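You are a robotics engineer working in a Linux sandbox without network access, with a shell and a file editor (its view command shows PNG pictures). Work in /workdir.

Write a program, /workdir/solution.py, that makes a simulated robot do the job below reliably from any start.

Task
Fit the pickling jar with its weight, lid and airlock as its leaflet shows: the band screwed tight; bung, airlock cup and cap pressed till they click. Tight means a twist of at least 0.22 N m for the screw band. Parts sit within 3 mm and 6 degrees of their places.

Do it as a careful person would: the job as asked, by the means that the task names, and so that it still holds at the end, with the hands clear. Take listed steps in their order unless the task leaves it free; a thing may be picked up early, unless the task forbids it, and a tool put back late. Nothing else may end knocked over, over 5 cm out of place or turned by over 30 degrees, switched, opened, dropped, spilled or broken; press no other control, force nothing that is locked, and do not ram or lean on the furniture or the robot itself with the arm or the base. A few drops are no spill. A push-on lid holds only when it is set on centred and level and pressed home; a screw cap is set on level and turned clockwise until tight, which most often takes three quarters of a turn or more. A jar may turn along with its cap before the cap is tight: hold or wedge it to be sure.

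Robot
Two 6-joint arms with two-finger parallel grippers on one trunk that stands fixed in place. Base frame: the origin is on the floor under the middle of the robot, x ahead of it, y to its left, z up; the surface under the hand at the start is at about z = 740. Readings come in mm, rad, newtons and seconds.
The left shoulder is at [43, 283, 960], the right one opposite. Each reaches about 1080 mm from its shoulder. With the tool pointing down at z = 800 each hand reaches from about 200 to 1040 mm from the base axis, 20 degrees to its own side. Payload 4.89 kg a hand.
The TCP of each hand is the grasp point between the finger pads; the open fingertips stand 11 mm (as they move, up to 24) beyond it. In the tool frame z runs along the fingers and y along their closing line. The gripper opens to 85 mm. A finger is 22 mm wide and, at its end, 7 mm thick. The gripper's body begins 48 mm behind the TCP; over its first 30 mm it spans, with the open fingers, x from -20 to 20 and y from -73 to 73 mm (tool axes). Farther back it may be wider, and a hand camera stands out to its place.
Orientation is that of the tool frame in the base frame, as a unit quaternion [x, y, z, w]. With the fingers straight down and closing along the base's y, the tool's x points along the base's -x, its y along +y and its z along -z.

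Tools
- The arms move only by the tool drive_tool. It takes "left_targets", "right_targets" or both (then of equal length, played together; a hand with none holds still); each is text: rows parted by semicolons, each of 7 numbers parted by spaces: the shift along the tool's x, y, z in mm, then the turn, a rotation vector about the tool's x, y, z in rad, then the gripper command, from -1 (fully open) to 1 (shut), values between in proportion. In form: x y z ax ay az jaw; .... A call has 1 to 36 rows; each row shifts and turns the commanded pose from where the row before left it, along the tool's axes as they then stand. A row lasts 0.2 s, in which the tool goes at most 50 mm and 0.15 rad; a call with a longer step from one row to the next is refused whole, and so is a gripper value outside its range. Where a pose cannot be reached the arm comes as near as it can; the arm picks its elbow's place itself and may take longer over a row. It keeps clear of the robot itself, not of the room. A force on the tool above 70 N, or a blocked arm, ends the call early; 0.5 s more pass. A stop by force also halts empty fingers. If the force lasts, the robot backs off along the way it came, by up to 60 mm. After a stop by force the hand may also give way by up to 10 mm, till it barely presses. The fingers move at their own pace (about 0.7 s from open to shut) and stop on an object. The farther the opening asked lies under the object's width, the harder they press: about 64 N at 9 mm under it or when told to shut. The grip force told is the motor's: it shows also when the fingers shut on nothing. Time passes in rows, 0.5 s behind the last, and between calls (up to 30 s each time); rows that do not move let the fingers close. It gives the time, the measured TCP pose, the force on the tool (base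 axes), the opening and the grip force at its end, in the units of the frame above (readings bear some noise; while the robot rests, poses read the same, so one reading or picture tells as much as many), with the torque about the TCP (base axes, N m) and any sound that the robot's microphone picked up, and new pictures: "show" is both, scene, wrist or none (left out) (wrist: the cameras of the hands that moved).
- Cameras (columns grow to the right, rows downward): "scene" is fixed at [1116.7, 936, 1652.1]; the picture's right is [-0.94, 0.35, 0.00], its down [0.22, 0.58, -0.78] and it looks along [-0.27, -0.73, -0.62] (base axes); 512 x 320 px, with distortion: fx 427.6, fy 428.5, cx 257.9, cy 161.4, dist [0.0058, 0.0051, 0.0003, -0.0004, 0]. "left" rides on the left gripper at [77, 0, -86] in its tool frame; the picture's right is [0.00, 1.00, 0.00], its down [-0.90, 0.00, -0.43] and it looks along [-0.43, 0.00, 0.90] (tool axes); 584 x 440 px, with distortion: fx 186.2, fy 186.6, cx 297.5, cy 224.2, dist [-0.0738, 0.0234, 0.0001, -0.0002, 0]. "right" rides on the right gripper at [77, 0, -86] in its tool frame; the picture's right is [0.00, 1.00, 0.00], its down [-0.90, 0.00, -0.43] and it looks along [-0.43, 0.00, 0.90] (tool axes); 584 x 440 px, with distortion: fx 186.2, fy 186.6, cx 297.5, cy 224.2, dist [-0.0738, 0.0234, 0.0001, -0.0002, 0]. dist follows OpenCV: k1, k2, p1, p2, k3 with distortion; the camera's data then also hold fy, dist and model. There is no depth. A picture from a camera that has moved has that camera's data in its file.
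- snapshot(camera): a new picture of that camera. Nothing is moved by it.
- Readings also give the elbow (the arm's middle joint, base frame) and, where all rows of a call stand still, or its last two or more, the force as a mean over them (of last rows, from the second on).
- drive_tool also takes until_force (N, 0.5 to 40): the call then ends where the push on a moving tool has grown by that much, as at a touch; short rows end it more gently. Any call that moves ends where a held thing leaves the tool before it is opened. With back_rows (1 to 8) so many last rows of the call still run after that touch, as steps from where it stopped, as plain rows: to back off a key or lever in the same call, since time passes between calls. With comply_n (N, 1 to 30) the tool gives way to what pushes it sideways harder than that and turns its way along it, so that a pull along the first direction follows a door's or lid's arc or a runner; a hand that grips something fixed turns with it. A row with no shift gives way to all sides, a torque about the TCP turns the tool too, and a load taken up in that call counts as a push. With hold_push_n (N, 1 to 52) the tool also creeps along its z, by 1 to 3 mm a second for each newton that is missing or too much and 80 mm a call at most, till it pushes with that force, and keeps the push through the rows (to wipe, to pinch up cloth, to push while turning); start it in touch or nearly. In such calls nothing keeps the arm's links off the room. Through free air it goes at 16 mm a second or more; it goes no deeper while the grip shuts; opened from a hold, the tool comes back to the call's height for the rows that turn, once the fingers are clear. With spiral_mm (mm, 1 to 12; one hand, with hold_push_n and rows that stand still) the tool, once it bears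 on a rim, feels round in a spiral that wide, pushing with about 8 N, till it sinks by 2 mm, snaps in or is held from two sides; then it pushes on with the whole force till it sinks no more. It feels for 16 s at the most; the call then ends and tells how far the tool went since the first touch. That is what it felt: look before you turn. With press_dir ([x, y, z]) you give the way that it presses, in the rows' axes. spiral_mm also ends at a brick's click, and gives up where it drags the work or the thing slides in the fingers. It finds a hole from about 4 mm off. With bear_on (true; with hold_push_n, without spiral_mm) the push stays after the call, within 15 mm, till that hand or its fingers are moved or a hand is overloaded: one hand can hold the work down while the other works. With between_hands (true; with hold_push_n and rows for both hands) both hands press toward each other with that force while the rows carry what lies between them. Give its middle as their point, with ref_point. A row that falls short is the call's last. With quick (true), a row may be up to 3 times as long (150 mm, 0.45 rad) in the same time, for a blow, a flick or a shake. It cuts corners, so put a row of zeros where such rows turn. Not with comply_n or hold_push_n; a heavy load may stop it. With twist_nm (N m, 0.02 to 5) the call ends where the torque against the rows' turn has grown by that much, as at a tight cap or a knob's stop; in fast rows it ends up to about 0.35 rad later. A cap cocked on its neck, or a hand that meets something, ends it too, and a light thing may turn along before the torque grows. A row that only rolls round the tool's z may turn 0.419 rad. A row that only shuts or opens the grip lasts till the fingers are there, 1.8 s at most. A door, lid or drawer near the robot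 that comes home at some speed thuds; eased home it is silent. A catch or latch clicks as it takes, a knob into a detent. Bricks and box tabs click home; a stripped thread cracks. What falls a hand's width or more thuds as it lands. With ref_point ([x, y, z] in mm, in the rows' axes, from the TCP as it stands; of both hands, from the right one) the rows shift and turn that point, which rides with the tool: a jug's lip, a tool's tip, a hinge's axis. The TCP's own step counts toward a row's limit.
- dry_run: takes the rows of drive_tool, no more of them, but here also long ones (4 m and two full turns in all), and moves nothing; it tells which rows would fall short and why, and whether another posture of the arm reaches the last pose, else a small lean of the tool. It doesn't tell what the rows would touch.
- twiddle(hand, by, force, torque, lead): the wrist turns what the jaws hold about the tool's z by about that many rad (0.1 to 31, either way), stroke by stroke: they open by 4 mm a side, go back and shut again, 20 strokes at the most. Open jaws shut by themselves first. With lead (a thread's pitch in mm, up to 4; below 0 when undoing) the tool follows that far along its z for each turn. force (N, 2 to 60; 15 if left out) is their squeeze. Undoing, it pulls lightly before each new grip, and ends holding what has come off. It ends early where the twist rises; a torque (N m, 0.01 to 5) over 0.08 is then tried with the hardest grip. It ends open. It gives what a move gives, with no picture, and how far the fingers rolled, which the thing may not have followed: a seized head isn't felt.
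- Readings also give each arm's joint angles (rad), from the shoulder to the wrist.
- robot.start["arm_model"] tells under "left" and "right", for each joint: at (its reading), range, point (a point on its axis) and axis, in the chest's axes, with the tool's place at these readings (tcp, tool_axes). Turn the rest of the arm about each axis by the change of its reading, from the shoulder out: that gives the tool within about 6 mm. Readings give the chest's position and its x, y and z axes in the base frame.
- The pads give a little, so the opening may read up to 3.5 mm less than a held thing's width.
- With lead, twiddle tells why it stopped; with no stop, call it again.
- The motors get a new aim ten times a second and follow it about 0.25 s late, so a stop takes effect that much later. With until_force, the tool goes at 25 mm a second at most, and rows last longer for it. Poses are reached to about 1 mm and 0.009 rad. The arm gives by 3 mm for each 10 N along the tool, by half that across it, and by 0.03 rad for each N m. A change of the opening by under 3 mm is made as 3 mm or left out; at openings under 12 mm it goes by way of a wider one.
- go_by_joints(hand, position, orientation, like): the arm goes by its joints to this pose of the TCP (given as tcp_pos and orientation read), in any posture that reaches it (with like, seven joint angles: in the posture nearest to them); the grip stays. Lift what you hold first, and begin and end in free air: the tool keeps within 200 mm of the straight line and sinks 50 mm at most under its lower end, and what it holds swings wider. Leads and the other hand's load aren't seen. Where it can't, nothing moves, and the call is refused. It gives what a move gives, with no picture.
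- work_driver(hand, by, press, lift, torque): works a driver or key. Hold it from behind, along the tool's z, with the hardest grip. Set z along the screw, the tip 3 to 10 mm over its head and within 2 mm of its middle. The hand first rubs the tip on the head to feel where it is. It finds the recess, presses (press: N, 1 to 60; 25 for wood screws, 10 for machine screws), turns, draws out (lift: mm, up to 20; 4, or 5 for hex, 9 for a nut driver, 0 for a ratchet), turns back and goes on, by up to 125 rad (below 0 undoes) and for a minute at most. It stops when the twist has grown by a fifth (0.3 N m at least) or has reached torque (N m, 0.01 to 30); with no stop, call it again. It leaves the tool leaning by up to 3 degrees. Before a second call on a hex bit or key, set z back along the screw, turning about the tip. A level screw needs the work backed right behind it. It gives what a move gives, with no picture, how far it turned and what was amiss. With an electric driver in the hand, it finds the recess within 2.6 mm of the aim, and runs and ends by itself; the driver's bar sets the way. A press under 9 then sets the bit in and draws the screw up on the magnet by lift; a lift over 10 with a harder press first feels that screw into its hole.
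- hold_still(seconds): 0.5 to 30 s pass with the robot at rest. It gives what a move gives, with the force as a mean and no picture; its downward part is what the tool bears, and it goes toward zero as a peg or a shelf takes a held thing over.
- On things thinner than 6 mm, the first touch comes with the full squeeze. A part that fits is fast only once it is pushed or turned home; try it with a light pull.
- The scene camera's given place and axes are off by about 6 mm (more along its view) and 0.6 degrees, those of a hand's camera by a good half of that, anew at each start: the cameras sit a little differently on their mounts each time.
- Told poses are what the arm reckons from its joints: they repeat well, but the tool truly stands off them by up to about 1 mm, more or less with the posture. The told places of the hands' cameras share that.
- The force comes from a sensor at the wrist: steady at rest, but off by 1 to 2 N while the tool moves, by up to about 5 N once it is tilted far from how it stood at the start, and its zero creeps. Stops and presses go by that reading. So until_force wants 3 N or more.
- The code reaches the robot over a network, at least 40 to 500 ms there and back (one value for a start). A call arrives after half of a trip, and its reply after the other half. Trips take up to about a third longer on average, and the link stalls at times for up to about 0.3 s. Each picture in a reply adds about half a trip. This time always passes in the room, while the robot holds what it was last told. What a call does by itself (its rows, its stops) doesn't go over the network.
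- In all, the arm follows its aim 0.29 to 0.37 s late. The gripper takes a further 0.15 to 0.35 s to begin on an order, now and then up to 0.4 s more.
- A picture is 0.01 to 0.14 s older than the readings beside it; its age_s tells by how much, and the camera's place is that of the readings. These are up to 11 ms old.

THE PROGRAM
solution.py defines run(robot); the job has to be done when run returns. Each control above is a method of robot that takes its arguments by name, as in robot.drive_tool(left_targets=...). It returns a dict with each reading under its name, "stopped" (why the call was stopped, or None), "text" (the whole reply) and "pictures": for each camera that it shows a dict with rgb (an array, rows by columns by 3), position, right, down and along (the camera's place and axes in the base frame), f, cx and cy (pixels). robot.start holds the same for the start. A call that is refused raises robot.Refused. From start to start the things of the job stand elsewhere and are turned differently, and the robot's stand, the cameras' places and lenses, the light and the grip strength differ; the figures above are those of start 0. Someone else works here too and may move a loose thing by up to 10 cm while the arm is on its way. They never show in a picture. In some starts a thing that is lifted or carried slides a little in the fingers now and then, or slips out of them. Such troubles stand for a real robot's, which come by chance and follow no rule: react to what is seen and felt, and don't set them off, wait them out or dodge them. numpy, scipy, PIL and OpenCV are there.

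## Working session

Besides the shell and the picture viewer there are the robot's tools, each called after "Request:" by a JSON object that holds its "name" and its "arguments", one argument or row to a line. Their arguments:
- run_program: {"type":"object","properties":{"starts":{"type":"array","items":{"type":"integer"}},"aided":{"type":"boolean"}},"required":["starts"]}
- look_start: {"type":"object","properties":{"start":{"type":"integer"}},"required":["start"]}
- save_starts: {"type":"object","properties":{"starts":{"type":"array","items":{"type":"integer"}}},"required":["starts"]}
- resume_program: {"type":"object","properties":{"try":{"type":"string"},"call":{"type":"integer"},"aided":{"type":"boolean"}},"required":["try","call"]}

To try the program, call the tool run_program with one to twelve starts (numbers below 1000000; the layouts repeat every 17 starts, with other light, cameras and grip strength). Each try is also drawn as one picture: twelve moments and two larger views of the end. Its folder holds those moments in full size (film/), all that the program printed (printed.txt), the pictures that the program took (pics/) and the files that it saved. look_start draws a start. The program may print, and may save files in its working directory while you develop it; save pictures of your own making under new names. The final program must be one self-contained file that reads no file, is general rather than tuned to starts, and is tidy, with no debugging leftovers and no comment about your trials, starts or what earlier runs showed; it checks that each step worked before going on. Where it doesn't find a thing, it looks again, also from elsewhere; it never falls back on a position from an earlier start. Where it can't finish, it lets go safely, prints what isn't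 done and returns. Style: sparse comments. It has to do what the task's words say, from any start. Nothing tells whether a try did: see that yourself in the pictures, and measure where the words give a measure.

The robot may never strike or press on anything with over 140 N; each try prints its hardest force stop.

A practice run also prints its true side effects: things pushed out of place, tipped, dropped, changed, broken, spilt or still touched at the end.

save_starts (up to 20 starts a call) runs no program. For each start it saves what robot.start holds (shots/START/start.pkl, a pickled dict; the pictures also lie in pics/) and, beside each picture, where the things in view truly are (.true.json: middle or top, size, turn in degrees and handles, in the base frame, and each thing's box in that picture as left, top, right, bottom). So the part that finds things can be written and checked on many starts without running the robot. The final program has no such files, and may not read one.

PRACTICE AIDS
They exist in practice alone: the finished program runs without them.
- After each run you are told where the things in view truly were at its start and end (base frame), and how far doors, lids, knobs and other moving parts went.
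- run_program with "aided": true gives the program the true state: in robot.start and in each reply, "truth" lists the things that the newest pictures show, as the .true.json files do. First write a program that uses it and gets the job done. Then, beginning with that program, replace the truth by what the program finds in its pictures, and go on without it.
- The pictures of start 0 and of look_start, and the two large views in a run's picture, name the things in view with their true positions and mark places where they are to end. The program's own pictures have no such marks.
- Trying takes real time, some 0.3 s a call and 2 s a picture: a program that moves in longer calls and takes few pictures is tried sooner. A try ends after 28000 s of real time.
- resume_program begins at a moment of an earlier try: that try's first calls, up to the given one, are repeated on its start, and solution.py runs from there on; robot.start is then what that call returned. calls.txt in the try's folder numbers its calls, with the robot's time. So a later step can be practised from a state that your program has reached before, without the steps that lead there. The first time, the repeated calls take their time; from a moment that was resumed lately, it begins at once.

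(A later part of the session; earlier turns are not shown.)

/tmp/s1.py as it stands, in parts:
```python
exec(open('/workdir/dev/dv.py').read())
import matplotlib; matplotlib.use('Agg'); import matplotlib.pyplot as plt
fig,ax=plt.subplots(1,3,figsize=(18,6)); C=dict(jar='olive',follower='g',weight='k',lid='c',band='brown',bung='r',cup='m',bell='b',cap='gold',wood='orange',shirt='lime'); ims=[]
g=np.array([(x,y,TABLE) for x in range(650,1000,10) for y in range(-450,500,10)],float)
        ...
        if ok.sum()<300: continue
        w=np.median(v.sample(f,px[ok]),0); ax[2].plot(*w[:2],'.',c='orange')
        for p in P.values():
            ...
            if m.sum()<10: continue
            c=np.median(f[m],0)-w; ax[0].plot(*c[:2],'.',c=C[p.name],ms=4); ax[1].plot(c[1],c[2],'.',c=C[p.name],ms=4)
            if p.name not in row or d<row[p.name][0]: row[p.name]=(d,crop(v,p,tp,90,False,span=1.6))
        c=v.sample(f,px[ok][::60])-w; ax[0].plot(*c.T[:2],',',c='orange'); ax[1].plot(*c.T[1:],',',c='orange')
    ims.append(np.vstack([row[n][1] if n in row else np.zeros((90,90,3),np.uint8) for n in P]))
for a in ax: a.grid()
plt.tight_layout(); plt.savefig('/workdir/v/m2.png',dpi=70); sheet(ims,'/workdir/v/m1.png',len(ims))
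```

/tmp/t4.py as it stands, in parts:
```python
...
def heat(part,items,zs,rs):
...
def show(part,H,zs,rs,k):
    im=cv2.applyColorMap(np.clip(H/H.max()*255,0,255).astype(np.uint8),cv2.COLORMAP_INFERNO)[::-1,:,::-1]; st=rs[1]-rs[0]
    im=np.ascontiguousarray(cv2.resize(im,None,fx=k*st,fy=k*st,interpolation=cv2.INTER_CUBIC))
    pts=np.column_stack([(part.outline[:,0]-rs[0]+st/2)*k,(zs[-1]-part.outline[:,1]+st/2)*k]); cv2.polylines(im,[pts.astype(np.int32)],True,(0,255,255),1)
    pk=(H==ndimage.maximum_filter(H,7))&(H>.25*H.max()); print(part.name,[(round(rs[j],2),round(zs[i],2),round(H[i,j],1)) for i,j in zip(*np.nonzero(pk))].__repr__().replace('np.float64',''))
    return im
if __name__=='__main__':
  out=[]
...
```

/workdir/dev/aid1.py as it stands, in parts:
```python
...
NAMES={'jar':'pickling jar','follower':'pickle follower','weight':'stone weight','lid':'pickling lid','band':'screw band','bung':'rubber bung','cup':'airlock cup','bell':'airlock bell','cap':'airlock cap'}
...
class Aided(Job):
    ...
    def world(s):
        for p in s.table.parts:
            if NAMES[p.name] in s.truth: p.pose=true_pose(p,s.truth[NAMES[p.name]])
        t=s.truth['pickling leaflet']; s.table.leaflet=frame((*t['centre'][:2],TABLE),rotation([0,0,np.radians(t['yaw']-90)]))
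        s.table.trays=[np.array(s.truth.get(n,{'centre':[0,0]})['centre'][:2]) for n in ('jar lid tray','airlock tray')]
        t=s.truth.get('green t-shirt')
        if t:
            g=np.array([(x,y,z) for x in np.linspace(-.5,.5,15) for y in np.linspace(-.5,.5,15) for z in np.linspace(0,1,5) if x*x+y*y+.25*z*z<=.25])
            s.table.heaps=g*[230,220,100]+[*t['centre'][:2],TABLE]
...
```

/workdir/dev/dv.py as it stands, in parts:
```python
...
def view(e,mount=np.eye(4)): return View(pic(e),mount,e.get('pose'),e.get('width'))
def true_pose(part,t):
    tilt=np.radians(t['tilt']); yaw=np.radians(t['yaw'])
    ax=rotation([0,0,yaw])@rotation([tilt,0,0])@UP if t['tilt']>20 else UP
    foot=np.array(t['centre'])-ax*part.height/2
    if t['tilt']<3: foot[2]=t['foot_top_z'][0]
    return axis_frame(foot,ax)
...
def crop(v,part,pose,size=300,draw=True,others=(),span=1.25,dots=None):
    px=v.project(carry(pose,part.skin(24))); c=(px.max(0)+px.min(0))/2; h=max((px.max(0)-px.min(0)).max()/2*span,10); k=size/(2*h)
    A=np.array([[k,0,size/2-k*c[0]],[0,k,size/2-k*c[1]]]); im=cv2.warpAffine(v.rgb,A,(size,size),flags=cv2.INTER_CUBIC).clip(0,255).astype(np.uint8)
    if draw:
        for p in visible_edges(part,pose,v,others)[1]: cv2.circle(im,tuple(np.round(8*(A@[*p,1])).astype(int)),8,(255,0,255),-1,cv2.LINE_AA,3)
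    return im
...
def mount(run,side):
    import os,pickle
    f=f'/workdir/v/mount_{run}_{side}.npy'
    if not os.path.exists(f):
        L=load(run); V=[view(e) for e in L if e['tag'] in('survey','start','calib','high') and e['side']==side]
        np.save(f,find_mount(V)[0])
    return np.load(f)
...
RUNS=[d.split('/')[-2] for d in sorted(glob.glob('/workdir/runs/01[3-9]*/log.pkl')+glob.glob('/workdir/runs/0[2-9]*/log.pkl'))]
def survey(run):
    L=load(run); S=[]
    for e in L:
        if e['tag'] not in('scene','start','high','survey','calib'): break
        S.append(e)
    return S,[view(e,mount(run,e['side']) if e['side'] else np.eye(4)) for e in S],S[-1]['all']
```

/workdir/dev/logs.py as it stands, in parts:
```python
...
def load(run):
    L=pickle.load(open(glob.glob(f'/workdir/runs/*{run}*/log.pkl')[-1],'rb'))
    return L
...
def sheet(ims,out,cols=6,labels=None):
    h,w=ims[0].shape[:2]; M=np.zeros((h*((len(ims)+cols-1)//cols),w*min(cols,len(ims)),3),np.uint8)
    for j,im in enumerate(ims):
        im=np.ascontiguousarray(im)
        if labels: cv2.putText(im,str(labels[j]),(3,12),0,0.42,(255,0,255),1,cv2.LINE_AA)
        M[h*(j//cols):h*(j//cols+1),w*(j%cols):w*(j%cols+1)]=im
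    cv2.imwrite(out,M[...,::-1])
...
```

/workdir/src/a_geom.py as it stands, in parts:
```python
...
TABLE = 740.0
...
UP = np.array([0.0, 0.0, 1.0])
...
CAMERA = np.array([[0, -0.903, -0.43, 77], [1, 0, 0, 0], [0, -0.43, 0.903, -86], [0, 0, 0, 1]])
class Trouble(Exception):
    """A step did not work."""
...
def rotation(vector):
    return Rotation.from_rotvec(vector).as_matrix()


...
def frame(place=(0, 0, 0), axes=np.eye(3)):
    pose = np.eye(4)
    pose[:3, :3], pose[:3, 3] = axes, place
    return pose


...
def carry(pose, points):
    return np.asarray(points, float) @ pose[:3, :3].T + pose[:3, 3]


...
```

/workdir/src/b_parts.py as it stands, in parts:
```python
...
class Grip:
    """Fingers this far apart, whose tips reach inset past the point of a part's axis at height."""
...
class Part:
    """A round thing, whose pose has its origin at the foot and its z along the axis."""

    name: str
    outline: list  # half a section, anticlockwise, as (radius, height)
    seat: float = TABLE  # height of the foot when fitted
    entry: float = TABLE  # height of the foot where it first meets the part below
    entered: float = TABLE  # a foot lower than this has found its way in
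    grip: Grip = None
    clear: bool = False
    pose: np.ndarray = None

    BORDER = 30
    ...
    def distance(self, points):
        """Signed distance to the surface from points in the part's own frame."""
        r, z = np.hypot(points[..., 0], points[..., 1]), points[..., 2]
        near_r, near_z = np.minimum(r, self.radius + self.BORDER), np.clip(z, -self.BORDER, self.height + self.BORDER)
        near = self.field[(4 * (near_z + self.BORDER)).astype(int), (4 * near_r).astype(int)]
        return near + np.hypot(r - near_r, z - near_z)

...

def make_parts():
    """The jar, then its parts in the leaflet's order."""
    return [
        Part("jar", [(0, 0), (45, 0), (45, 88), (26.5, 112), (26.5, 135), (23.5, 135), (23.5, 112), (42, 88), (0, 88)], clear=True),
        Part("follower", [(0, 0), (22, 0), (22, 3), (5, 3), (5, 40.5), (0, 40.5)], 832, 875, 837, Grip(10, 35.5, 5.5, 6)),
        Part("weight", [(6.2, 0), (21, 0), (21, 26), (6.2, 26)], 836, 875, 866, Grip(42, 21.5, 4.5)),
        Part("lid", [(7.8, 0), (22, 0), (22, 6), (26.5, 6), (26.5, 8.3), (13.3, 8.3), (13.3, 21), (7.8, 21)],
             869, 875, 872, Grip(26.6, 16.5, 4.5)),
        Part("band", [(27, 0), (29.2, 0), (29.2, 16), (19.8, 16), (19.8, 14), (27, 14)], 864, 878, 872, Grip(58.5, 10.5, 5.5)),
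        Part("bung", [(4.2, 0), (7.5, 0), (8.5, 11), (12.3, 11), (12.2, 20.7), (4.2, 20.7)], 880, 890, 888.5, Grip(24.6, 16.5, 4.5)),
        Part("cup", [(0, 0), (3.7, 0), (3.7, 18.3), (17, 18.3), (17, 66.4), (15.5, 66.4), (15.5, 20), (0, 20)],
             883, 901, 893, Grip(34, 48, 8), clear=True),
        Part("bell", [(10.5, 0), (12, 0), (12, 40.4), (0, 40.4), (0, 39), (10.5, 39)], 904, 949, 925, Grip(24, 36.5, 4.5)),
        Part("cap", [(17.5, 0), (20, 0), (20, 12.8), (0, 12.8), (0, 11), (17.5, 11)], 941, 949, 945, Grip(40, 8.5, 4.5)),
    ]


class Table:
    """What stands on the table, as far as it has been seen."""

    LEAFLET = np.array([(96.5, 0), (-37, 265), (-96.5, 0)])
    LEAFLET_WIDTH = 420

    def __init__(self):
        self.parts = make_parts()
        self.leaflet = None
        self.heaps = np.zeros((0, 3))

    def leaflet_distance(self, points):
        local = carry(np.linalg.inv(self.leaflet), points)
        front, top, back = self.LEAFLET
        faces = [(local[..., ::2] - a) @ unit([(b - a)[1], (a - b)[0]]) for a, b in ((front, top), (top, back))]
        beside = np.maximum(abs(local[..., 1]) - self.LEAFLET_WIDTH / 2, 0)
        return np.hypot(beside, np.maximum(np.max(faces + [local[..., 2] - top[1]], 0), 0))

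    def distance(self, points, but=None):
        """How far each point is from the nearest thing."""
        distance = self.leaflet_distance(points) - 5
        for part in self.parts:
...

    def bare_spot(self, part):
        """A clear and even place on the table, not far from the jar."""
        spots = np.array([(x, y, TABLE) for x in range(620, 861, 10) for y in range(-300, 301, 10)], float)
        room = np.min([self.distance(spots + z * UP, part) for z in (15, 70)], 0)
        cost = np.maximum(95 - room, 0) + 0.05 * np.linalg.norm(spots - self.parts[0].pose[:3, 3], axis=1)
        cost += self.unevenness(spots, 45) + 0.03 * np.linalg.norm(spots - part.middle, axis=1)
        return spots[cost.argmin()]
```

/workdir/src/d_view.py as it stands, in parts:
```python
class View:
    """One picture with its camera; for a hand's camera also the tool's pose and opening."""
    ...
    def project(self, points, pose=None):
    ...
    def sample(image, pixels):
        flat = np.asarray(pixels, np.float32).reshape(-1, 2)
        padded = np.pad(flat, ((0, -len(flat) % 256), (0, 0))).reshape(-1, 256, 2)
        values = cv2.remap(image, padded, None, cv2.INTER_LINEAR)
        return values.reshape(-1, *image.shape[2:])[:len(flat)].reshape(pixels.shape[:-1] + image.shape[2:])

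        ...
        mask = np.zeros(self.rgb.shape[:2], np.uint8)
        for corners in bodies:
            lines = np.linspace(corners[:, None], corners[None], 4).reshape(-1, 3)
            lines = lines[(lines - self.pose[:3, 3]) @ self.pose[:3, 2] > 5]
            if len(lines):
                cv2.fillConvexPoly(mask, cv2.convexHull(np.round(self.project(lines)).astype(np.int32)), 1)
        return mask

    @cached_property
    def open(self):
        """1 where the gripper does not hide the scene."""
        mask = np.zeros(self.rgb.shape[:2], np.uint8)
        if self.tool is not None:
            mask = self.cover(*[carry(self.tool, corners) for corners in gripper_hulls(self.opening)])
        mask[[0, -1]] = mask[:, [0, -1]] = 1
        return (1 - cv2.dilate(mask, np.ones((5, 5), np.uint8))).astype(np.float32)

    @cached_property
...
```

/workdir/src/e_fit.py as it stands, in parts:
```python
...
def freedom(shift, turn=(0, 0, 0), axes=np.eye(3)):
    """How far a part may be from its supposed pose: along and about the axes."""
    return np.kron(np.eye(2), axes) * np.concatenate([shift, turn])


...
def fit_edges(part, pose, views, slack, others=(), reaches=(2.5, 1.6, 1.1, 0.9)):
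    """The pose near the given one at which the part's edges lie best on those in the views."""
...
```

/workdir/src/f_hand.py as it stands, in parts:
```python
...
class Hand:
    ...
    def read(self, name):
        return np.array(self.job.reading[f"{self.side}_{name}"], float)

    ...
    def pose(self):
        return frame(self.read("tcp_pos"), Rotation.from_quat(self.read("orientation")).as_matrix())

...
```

View /workdir/v/m1.png

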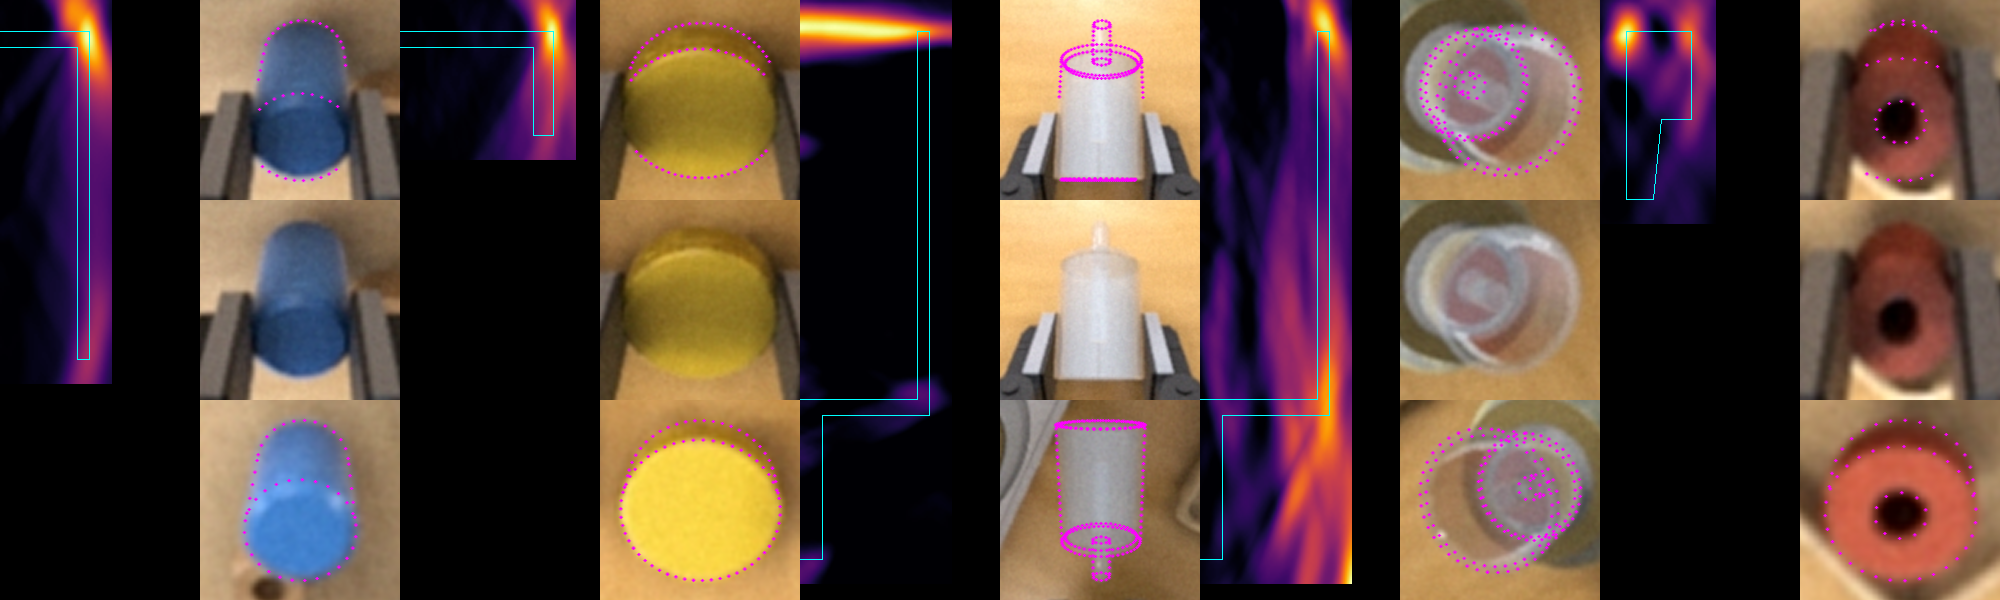

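View /workdir/v/m2.png

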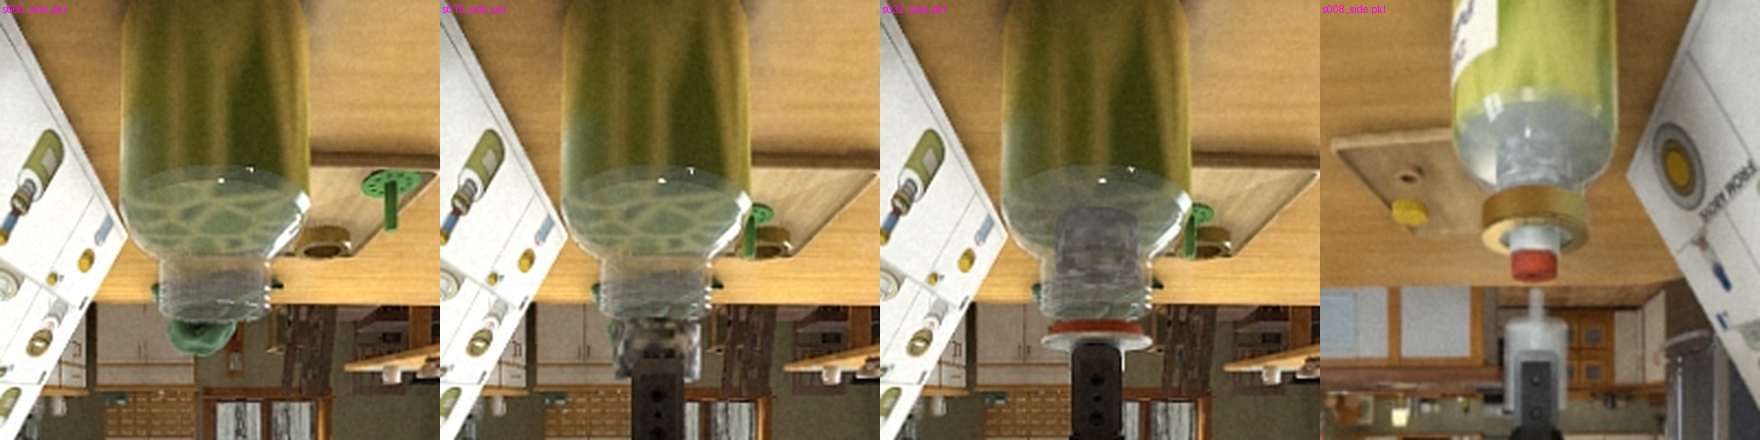

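```bash
cd /workdir && cat >> dev/dv.py <<'E'
class Plot:
    def __init__(s,x0,x1,y0,y1,n=520,g=.5):
        s.b=(x0,x1,y0,y1); s.n=n; s.im=np.full((n,n,3),255,np.uint8)
        for v in np.arange(-5,5,g): cv2.line(s.im,s.p(v,y0),s.p(v,y1),(200,)*3 if abs(v)>1e-6 else (0,)*3); cv2.line(s.im,s.p(x0,v),s.p(x1,v),(200,)*3 if abs(v)>1e-6 else (0,)*3)
    def p(s,x,y): x0,x1,y0,y1=s.b; return int((x-x0)/(x1-x0)*s.n),int((y1-y)/(y1-y0)*s.n)
    def dot(s,x,y,c,r=2): cv2.circle(s.im,s.p(x,y),r,c,-1)
COL=dict(jar=(128,128,0),follower=(0,180,0),weight=(0,0,0),lid=(0,220,220),band=(140,70,20),bung=(255,0,0),cup=(255,0,255),bell=(0,0,255),cap=(230,210,0))
E
python3 - <<'E'
s=open('/tmp/s1.py').read()
s=s.replace("import matplotlib; matplotlib.use('Agg'); import matplotlib.pyplot as plt\n","")
a=s.index('fig,ax'); b=s.index('ims=[]'); s=s[:a]+"A,B=Plot(-1.5,1.5,-1.5,1.5),Plot(-1.5,1.5,-1.8,1.2); W=[]; "+s[b:]
s=s.replace("ax[2].plot(*w[:2],'.',c='orange')","W.append(w)")
s=s.replace("ax[0].plot(*c[:2],'.',c=C[p.name],ms=4); ax[1].plot(c[1],c[2],'.',c=C[p.name],ms=4)","A.dot(c[0],c[1],COL[p.name]); B.dot(c[1],c[2],COL[p.name])")
s=s.replace("ax[0].plot(*c.T[:2],',',c='orange'); ax[1].plot(*c.T[1:],',',c='orange')","[(A.dot(q[0],q[1],(255,150,0),0),B.dot(q[1],q[2],(255,150,0),0)) for q in c]")
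s=s[:s.index('for a in ax')]+"print(np.percentile(W,[1,50,99],axis=0)); sheet([A.im,B.im],'/workdir/v/m2.png',2); sheet(ims,'/workdir/v/m1.png',len(ims))"
open('/tmp/s1.py','w').write(s)
E
python3 /tmp/s1.py
```

```text
[[ 0.12 -0.55  4.86]
 [ 0.22 -0.43  5.16]
 [ 0.29 -0.28  5.41]]
```

View /workdir/v/m1.png

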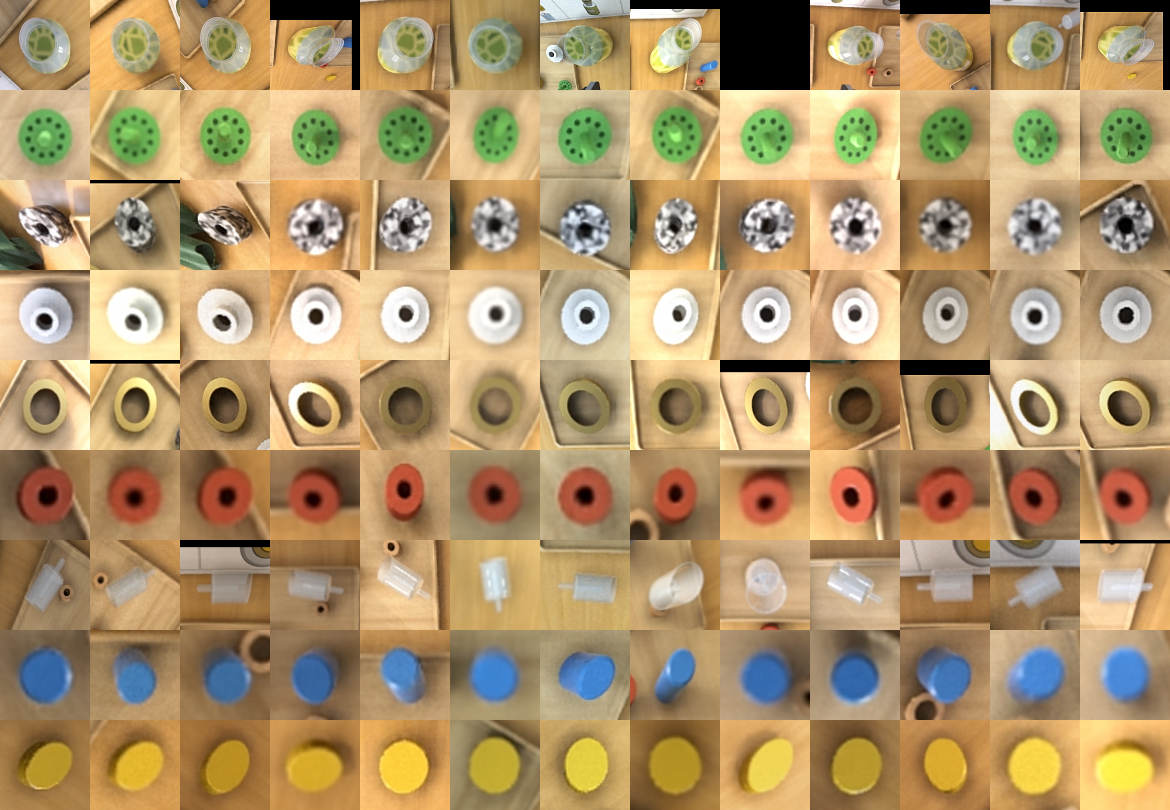

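View /workdir/v/m2.png

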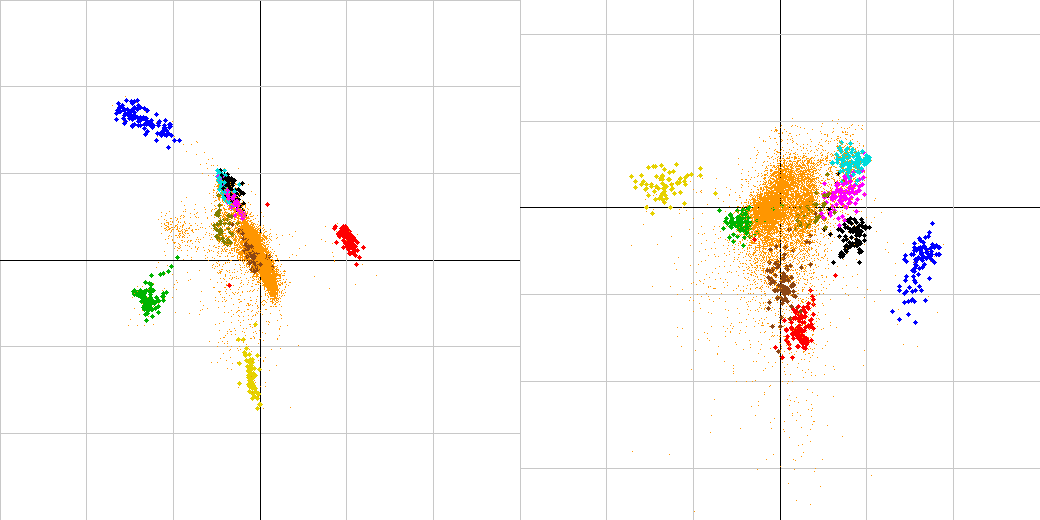

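```bash
cd /workdir && python3 - <<'E'
s=open('src/d_view.py').read()
s=s.replace('''    @cached_property
    def tones''','''    def shows(self, points):
        return self.sample(self.open, self.project(points)) > 0.9

    @cached_property
    def colours(self):
        """Logarithms of red over green, blue over green, and green."""
        return np.log(cv2.GaussianBlur(self.rgb, (0, 0), 0.8) + 8) @ np.array([[1, 0, 0], [-1, -1, 1], [0, 1, 0]], np.float32)

    @cached_property
    def tones''')
open('src/d_view.py','w').write(s)

s=open('src/b_parts.py').read()
a=s.index('class Table'); tab=s[a:]; s=s[:a].rstrip()+'\n'
s=s.replace('''    outline: list  #''','''    colour: tuple  # as in View.colours, the brightness relative to the wood's
    outline: list  #''')
a=s.index('def make_parts')
s=s[:a]+'''def make_parts():
    """The jar, then its parts in the leaflet's order."""
    return [
        Part("jar", (0.02, -0.5, -0.15),
             [(0, 0), (45, 0), (45, 88), (26.5, 112), (26.5, 135), (23.5, 135), (23.5, 112), (42, 88), (0, 88)], clear=True),
        Part("follower", (-0.42, -0.65, -0.1), [(0, 0), (22, 0), (22, 3), (5, 3), (5, 40.5), (0, 40.5)],
             832, 875, 837, Grip(10, 35.5, 5.5, 6)),
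        Part("weight", (0.05, -0.02, -0.25), [(6.2, 0), (21, 0), (21, 26), (6.2, 26)], 836, 875, 866, Grip(42, 21.5, 4.5)),
        Part("lid", (0.02, -0.03, 0.2), [(7.8, 0), (22, 0), (22, 6), (26.5, 6), (26.5, 8.3), (13.3, 8.3), (13.3, 21), (7.8, 21)],
             869, 875, 872, Grip(26.6, 16.5, 4.5)),
        Part("band", (0.17, -0.45, -0.45), [(27, 0), (29.2, 0), (29.2, 16), (19.8, 16), (19.8, 14), (27, 14)],
             864, 878, 872, Grip(58.5, 10.5, 5.5)),
        Part("bung", (0.72, -0.32, -0.7), [(4.2, 0), (7.5, 0), (8.5, 11), (12.3, 11), (12.2, 20.7), (4.2, 20.7)],
             880, 890, 889, Grip(24.6, 16.5, 4.5)),
        Part("cup", (0.05, -0.09, 0.08), [(0, 0), (3.7, 0), (3.7, 18.3), (17, 18.3), (17, 66.4), (15.5, 66.4), (15.5, 20), (0, 20)],
             883, 901, 893, Grip(34, 48, 8), clear=True),
        Part("bell", (-0.48, 0.38, -0.3), [(10.5, 0), (12, 0), (12, 40.4), (0, 40.4), (0, 39), (10.5, 39)],
             904, 949, 925, Grip(24, 36.5, 4.5)),
        Part("cap", (0.17, -1.1, 0.1), [(17.5, 0), (20, 0), (20, 12.8), (0, 12.8), (0, 11), (17.5, 11)],
             941, 949, 945, Grip(40, 8.5, 4.5)),
    ]
'''
open('src/b_parts.py','w').write(s)
open('src/e_table.py','w').write('''class Table:
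    """What stands on the table, as far as it has been seen."""

    LEAFLET = np.array([(96.5, 0), (-37, 265), (-96.5, 0)])
    LEAFLET_WIDTH = 420
    STEP = 3
    GRID = np.stack(np.meshgrid(np.arange(450, 1200, STEP), np.arange(-690, 691, STEP), [0.0], indexing="ij"), -1)[:, :, 0]

    def __init__(self):
        self.parts = make_parts()
        self.leaflet = self.relief = None
        self.heaps = np.zeros((0, 3))

'''+tab[tab.index('    def leaflet_distance'):tab.index('    def bare_spot')]+'''    def find_leaflet(self, views):
        """Places the sheet so that it is white just inside its border and not just outside."""
        front, top, _ = np.insert(self.LEAFLET, 1, 0, axis=1)
        length, side = np.linalg.norm(top - front), self.LEAFLET_WIDTH / 2
        papers = [np.exp(-(view.colours[..., :2] ** 2).sum(-1) / 0.04) * (view.colours[..., 2] > 4.3) * view.open for view in views]
        best = np.array([520.0, 0, 0])
        for step, counts in ((16, (13, 20, 6)), (6, (4, 4, 4)), (2, (4, 4, 4))):
            tries = best + np.mgrid[tuple(slice(-n, n + 1) for n in counts)].reshape(3, -1).T * [step, step, step / 250]
            turns, scores = Rotation.from_rotvec(tries[:, 2:] * UP).as_matrix(), 0
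            for sign in (1, -1):
                margin = sign * (step + 1)
                border = [(s * (side - margin), t * length) for s in (-1, 1) for t in np.linspace(0.05, 0.95, 7)]
                border += [(s * side, t) for s in np.linspace(-0.95, 0.95, 8) for t in (margin, length - margin)]
                points = np.array([front + [0, y, 0] + t * (top - front) / length for y, t in border])
                points = points @ turns.transpose(0, 2, 1) + (tries * [1, 1, 0] + TABLE * UP)[:, None]
                scores += sign * sum(view.sample(paper, view.project(points)).mean(1) for view, paper in zip(views, papers))
            best = tries[scores.argmax()]
        if scores.max() < 0.12 * len(views):
            raise Trouble("the leaflet is not in sight")
        self.leaflet = frame((*best[:2], TABLE), rotation(best[2] * UP))
        return scores.max() / len(views)

    @staticmethod
    def agreed(views, images, points, share=0.5):
        """A quantile of what the images show at the points, over the views that show them from near by."""
        values = np.array([view.sample(image, view.project(points)) for view, image in zip(views, images)])
        ranges = np.array([np.where(view.shows(points), np.linalg.norm(points - view.pose[:3, 3], axis=-1), np.inf) for view in views])
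        values[~(ranges < ranges.min(0) + 200)] = np.inf
        values.sort(0)
        picks = (share * np.isfinite(values).sum(0)).astype(int)
        return np.nan_to_num(np.take_along_axis(values, picks[None], 0)[0], posinf=0)

    def overhead(self, views, height):
        """The colours at one height, as from straight above, and how they differ from their surroundings."""
        colours = self.agreed(views, [view.colours for view in views], self.GRID + height * UP)
        around = ndimage.median_filter(colours[::5, ::5], (9, 9, 1))
        around = cv2.resize(around, colours.shape[1::-1])
        return colours - around * UP, colours - around

    def map_obstacles(self, views):
        """Notes low ridges, such as the trays' rims, and coloured heaps that are none of the parts."""
        edges = [cv2.dilate(np.linalg.norm(view.grain, axis=-1), np.ones((2, 2))) for view in views]
        self.relief = np.max([self.agreed(views, edges, self.GRID + z * UP, 0.3) for z in (TABLE + 10, TABLE + 22)], 0)
        points = np.concatenate([self.GRID[::4, ::4].reshape(-1, 3) + z * UP for z in np.arange(TABLE + 12, TABLE + 135, 12)])
        tints = [abs(view.colours @ np.array([0.89, 0.46, 0], np.float32)) for view in views]
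        self.heaps = np.zeros((0, 3))
        self.heaps = points[(self.agreed(views, tints, points, 0.1) > 0.15) & (self.distance(points) > 14)]
''')
E
cat > /tmp/d1.py <<'E'
exec(open('/workdir/dev/dv.py').read())
ims=[]
for run in RUNS[int(sys.argv[1])::int(sys.argv[2])]:
    S,V,T=survey(run); tb=Table(); t0=time.time()
    H=[v for e,v in zip(S,V) if e['tag'] in('scene','high')] if '013' not in run else [V[i] for i in(0,3,4,7,8)]
    sc=tb.find_leaflet(H); t=T['pickling leaflet']; t1=time.time()
    print(run,'%.2f'%sc,tb.leaflet[:2,3]-t['centre'][:2],'%.1f'%(np.degrees(np.arctan2(tb.leaflet[1,0],tb.leaflet[0,0]))+90-t['yaw']),'%.1fs'%(t1-t0),end=' ')
    if len(ims)<9:
        for p in tb.parts: p.pose=true_pose(p,T[NAMES[p.name]])
        W=[v for e,v in zip(S,V) if e['tag'] not in('scene','start')]
        col,con=tb.overhead(W,757); t2=time.time(); tb.map_obstacles(W); print('%.1f %.1f'%(t2-t1,time.time()-t2),len(tb.heaps),end='')
        a=np.clip(128+con[...,[0,2,1]]*200,0,255).astype(np.uint8); b=np.repeat((tb.relief*255).astype(np.uint8)[...,None],3,-1); c=a//3
        for x,y,z in tb.heaps: i,j=int((x-450)/3),int((y+690)/3); c[max(i-2,0):i+2,max(j-2,0):j+2]=(int((z-740)*1.9),255-int((z-740)*1.9),80)
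        ims+=[a,b,c]
    print()
sheet(ims,'/workdir/v/m%d.png'%(1+int(sys.argv[1])),3)
E
python3 /tmp/d1.py 0 2 & python3 /tmp/d1.py 1 2; wait
```

```text
013_start102 0.14 [-1.  5.] -0.0 0.7s 0.9 2.4 1447
013_start111 0.14 [ 0. -3.] -0.5 0.5s 0.7 2.3 2715Traceback (most recent call last):
  File "/tmp/d1.py", line 6, in <module>
    sc=tb.find_leaflet(H); t=T['pickling leaflet']; t1=time.time()
  File "<string>", line 518, in find_leaflet
Trouble: the leaflet is not in sight
Traceback (most recent call last):
  File "/tmp/d1.py", line 6, in <module>
    sc=tb.find_leaflet(H); t=T['pickling leaflet']; t1=time.time()
  File "<string>", line 518, in find_leaflet
Trouble: the leaflet is not in sight
```

```bash
cd /workdir && sed -i 's/margin = sign \* (step + 1)/margin = sign * (step + 6)/; s/scores.max() < 0.12 \* len/scores.max() < 0.05 * len/' src/e_table.py && (python3 /tmp/d1.py 0 2 & python3 /tmp/d1.py 1 2; wait)
```

```text
013_start103 0.16 [-3.  1.] -0.3 0.7s 1.0 2.9 1546
014_start204 0.31 [-1.  3.] -0.0 0.4s 0.5 1.8 2509
014_start207 0.24 [-3. -4.] 0.5 0.4s 0.6 1.9 1379
014_start209 0.22 [-3.  3.] -0.1 0.5s 
014_start212 0.18 [ 0. -9.] -0.4 0.4s 
014_start216 0.21 [-1. 14.] 1.0 0.4s 
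013_start102 0.25 [-1.  7.] 0.4 0.7s 0.9 2.6 1447
013_start111 0.23 [ 0. -5.] -0.5 0.6s 0.9 2.3 2715
014_start205 0.21 [ -3. -15.] 0.6 0.4s 0.6 1.9 2223
014_start208 0.31 [ 2. -5.] -0.3 0.7s 
014_start211 0.33 [ 0. -1.] 0.0 0.7s 
014_start213 0.30 [-2. -3.] -0.5 0.7s 
014_start218 0.26 [0. 3.] 0.3 0.7s 
```

```bash
cd /workdir && cat > /tmp/d2.py <<'E'
exec(open('/workdir/dev/dv.py').read())
ims=[]
for run in ('014_start205','014_start216'):
    S,V,T=survey(run); t=T['pickling leaflet']; F=frame((*t['centre'][:2],TABLE),rotation(UP*np.radians(t['yaw']-90)))
    C=np.array([(96.5,-210,0),(96.5,210,0),(-37,210,265),(-37,-210,265)]); C=np.concatenate([np.linspace(a,b,30) for a,b in zip(C,np.roll(C,1,0))])
    for i in (0,3,4,5):
        v=V[i]; pa=np.exp(-(v.colours[..., :2] ** 2).sum(-1) / 0.04) * (v.colours[..., 2] > 4.3) * v.open
        im=(v.rgb*(.4+.6*pa[...,None])).astype(np.uint8)
        for p in v.project(carry(F,C)): cv2.circle(im,(int(p[0]),int(p[1])),1,(255,0,0),-1)
        ims.append(cv2.resize(im,(438,330),interpolation=cv2.INTER_AREA))
sheet(ims,'/workdir/v/m3.png',4)
E
python3 /tmp/d2.py
```

```text
(no output)
```

View /workdir/v/m3.png

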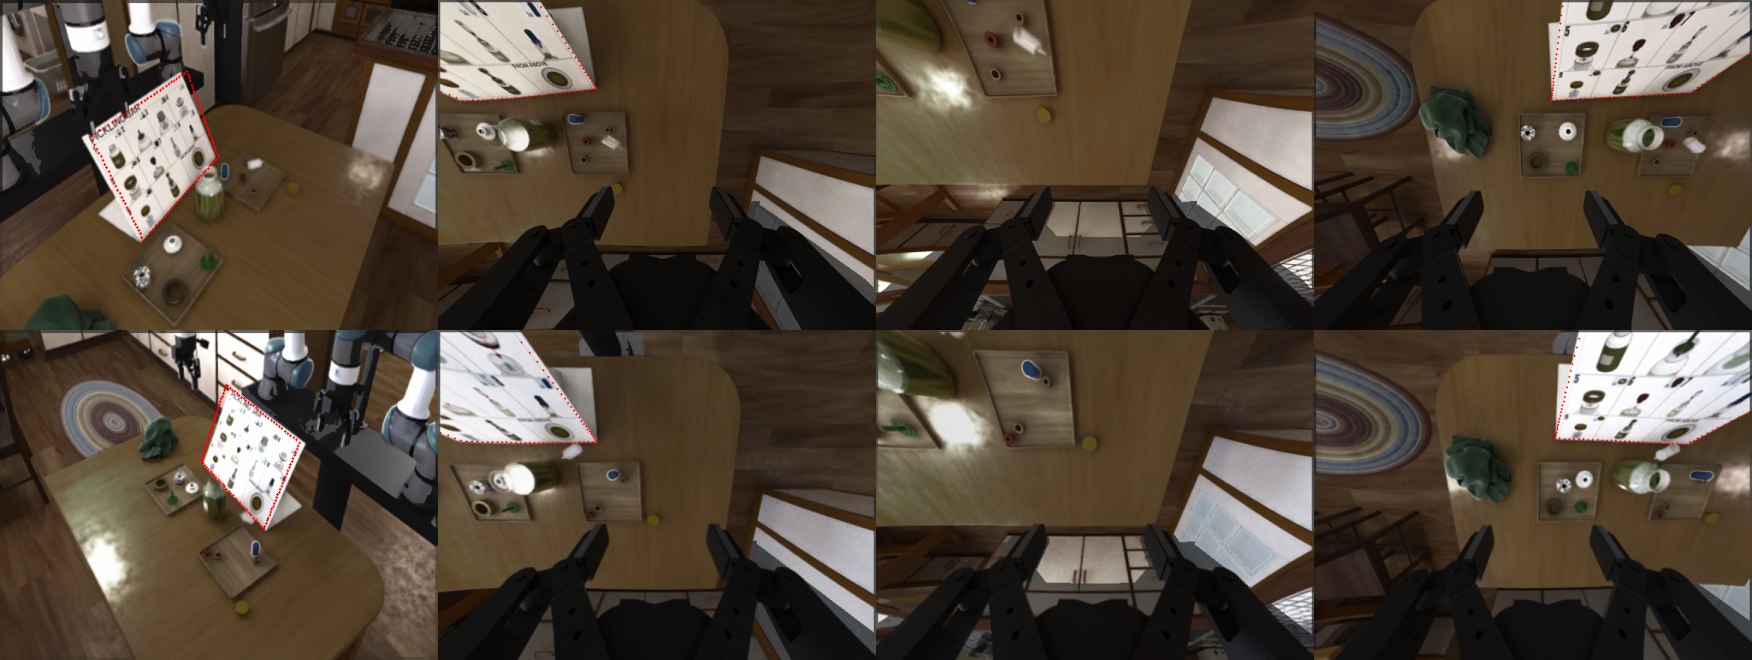

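View /workdir/v/m2.png

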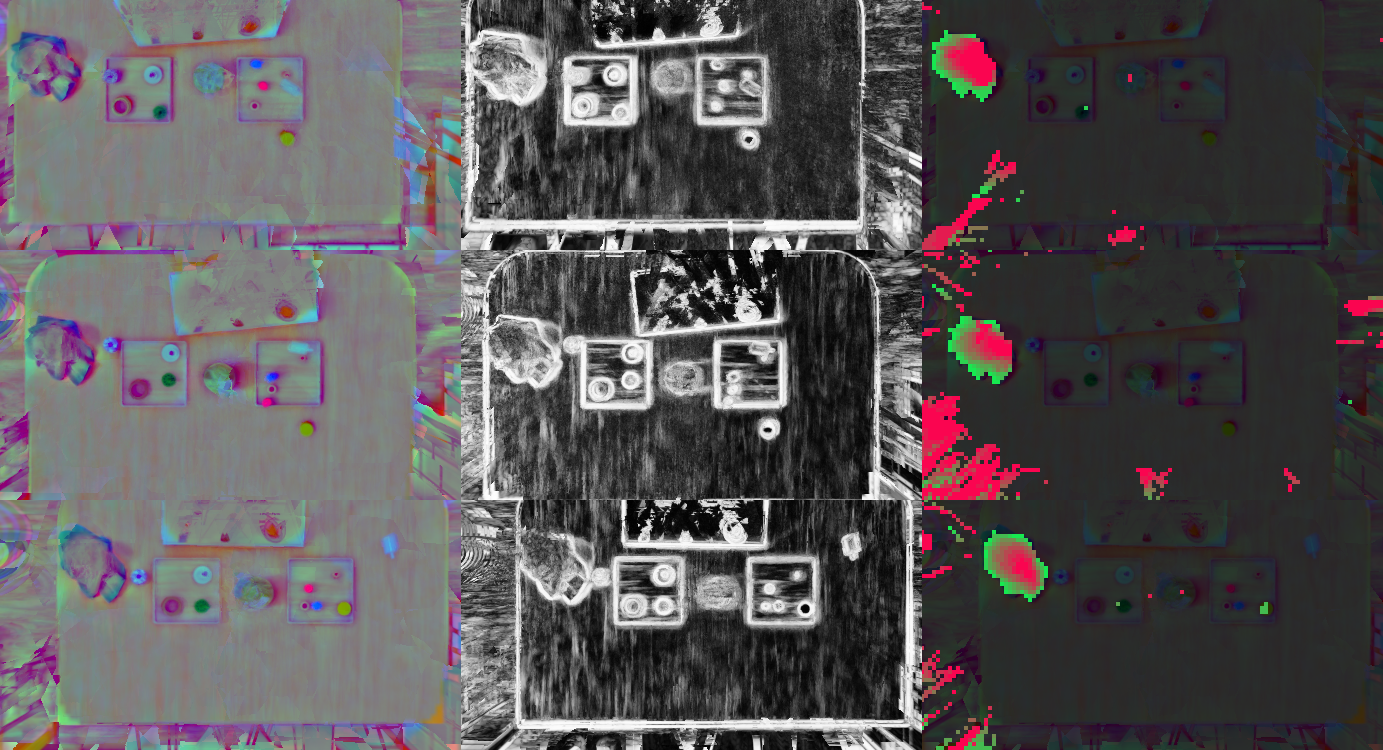

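```bash
cd /workdir && cat > /tmp/t7.py <<'E'
src=open('/tmp/t4.py').read(); exec(src[:src.index("if __name__")])
out=[]
for off,R,r,H in (((33,49),9,4.3,17),((-32,-49),12.5,8.5,10)):
    part=Part('s',(0,0,0),[(r,0),(R,0),(R,H),(r,H)]); items=[]
    for run in RUNS:
        L=load(run); t=[e['all'].get('airlock tray') for e in L if e['tag']=='survey'][-1]
        p0=frame(np.array([*t['centre'][:2],746])+rotation(UP*np.radians(t['yaw']))@[*off,0])
        V=[view(e,mount(run,'left')) for e in L[:140] if e['side']=='left' and np.linalg.norm(carry(e['pose'],CAMERA[:3,3])-p0[:3,3])<310]
        V=[v for v in V if v.shows(p0[None,:3,3])[0]][:8]
        if len(V)>2:
            p=fit_edges(part,p0,V,freedom((3,3,.01))); print((p-p0)[:2,3].round(0),end='')
            items+=[(v,p) for v in V]
    items.sort(key=lambda a:np.linalg.norm(a[0].pose[:3,3]-a[1][:3,3])); items=items[:40]
    st=.25; zs=np.arange(-3,22,st); rs=np.arange(1,18,st); print(len(items),end=' ')
    im=show(part,heat(part,items,zs,rs),zs,rs,8); c=np.zeros((200,200,3),np.uint8); c[:im.shape[0],:im.shape[1]]=im[:200,:200]; out.append(c)
    out+=[crop(v,part,p,200,draw=j%2,span=1.7) for j,(v,p) in enumerate(items[:10:2])]
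sheet(out,'/workdir/v/m1.png',6)
E
python3 /tmp/t7.py | cut -c1-500
```

```text
[-1.  1.][1. 1.][2. 1.][-3.  2.][-1.  1.][-0.  1.][1. 0.][-1.  1.]34 s [((5.0), (-1.5), (0.1)), ((17.75), (2.5), (0.1)), ((4.0), (14.75), (0.1)), ((8.25), (16.75), (0.3)), ((2.5), (18.75), (0.1)), ((16.5), (19.0), (0.2)), ((3.5), (21.75), (0.1)), ((16.5), (21.75), (0.2))]
[-2.  0.][-2. -0.][-2. -0.][-1.  1.][-0.  0.]25 s [((2.5), (-0.5), (0.2)), ((2.25), (9.5), (0.2)), ((1.25), (17.75), (0.0)), ((1.75), (21.75), (0.0))]
```

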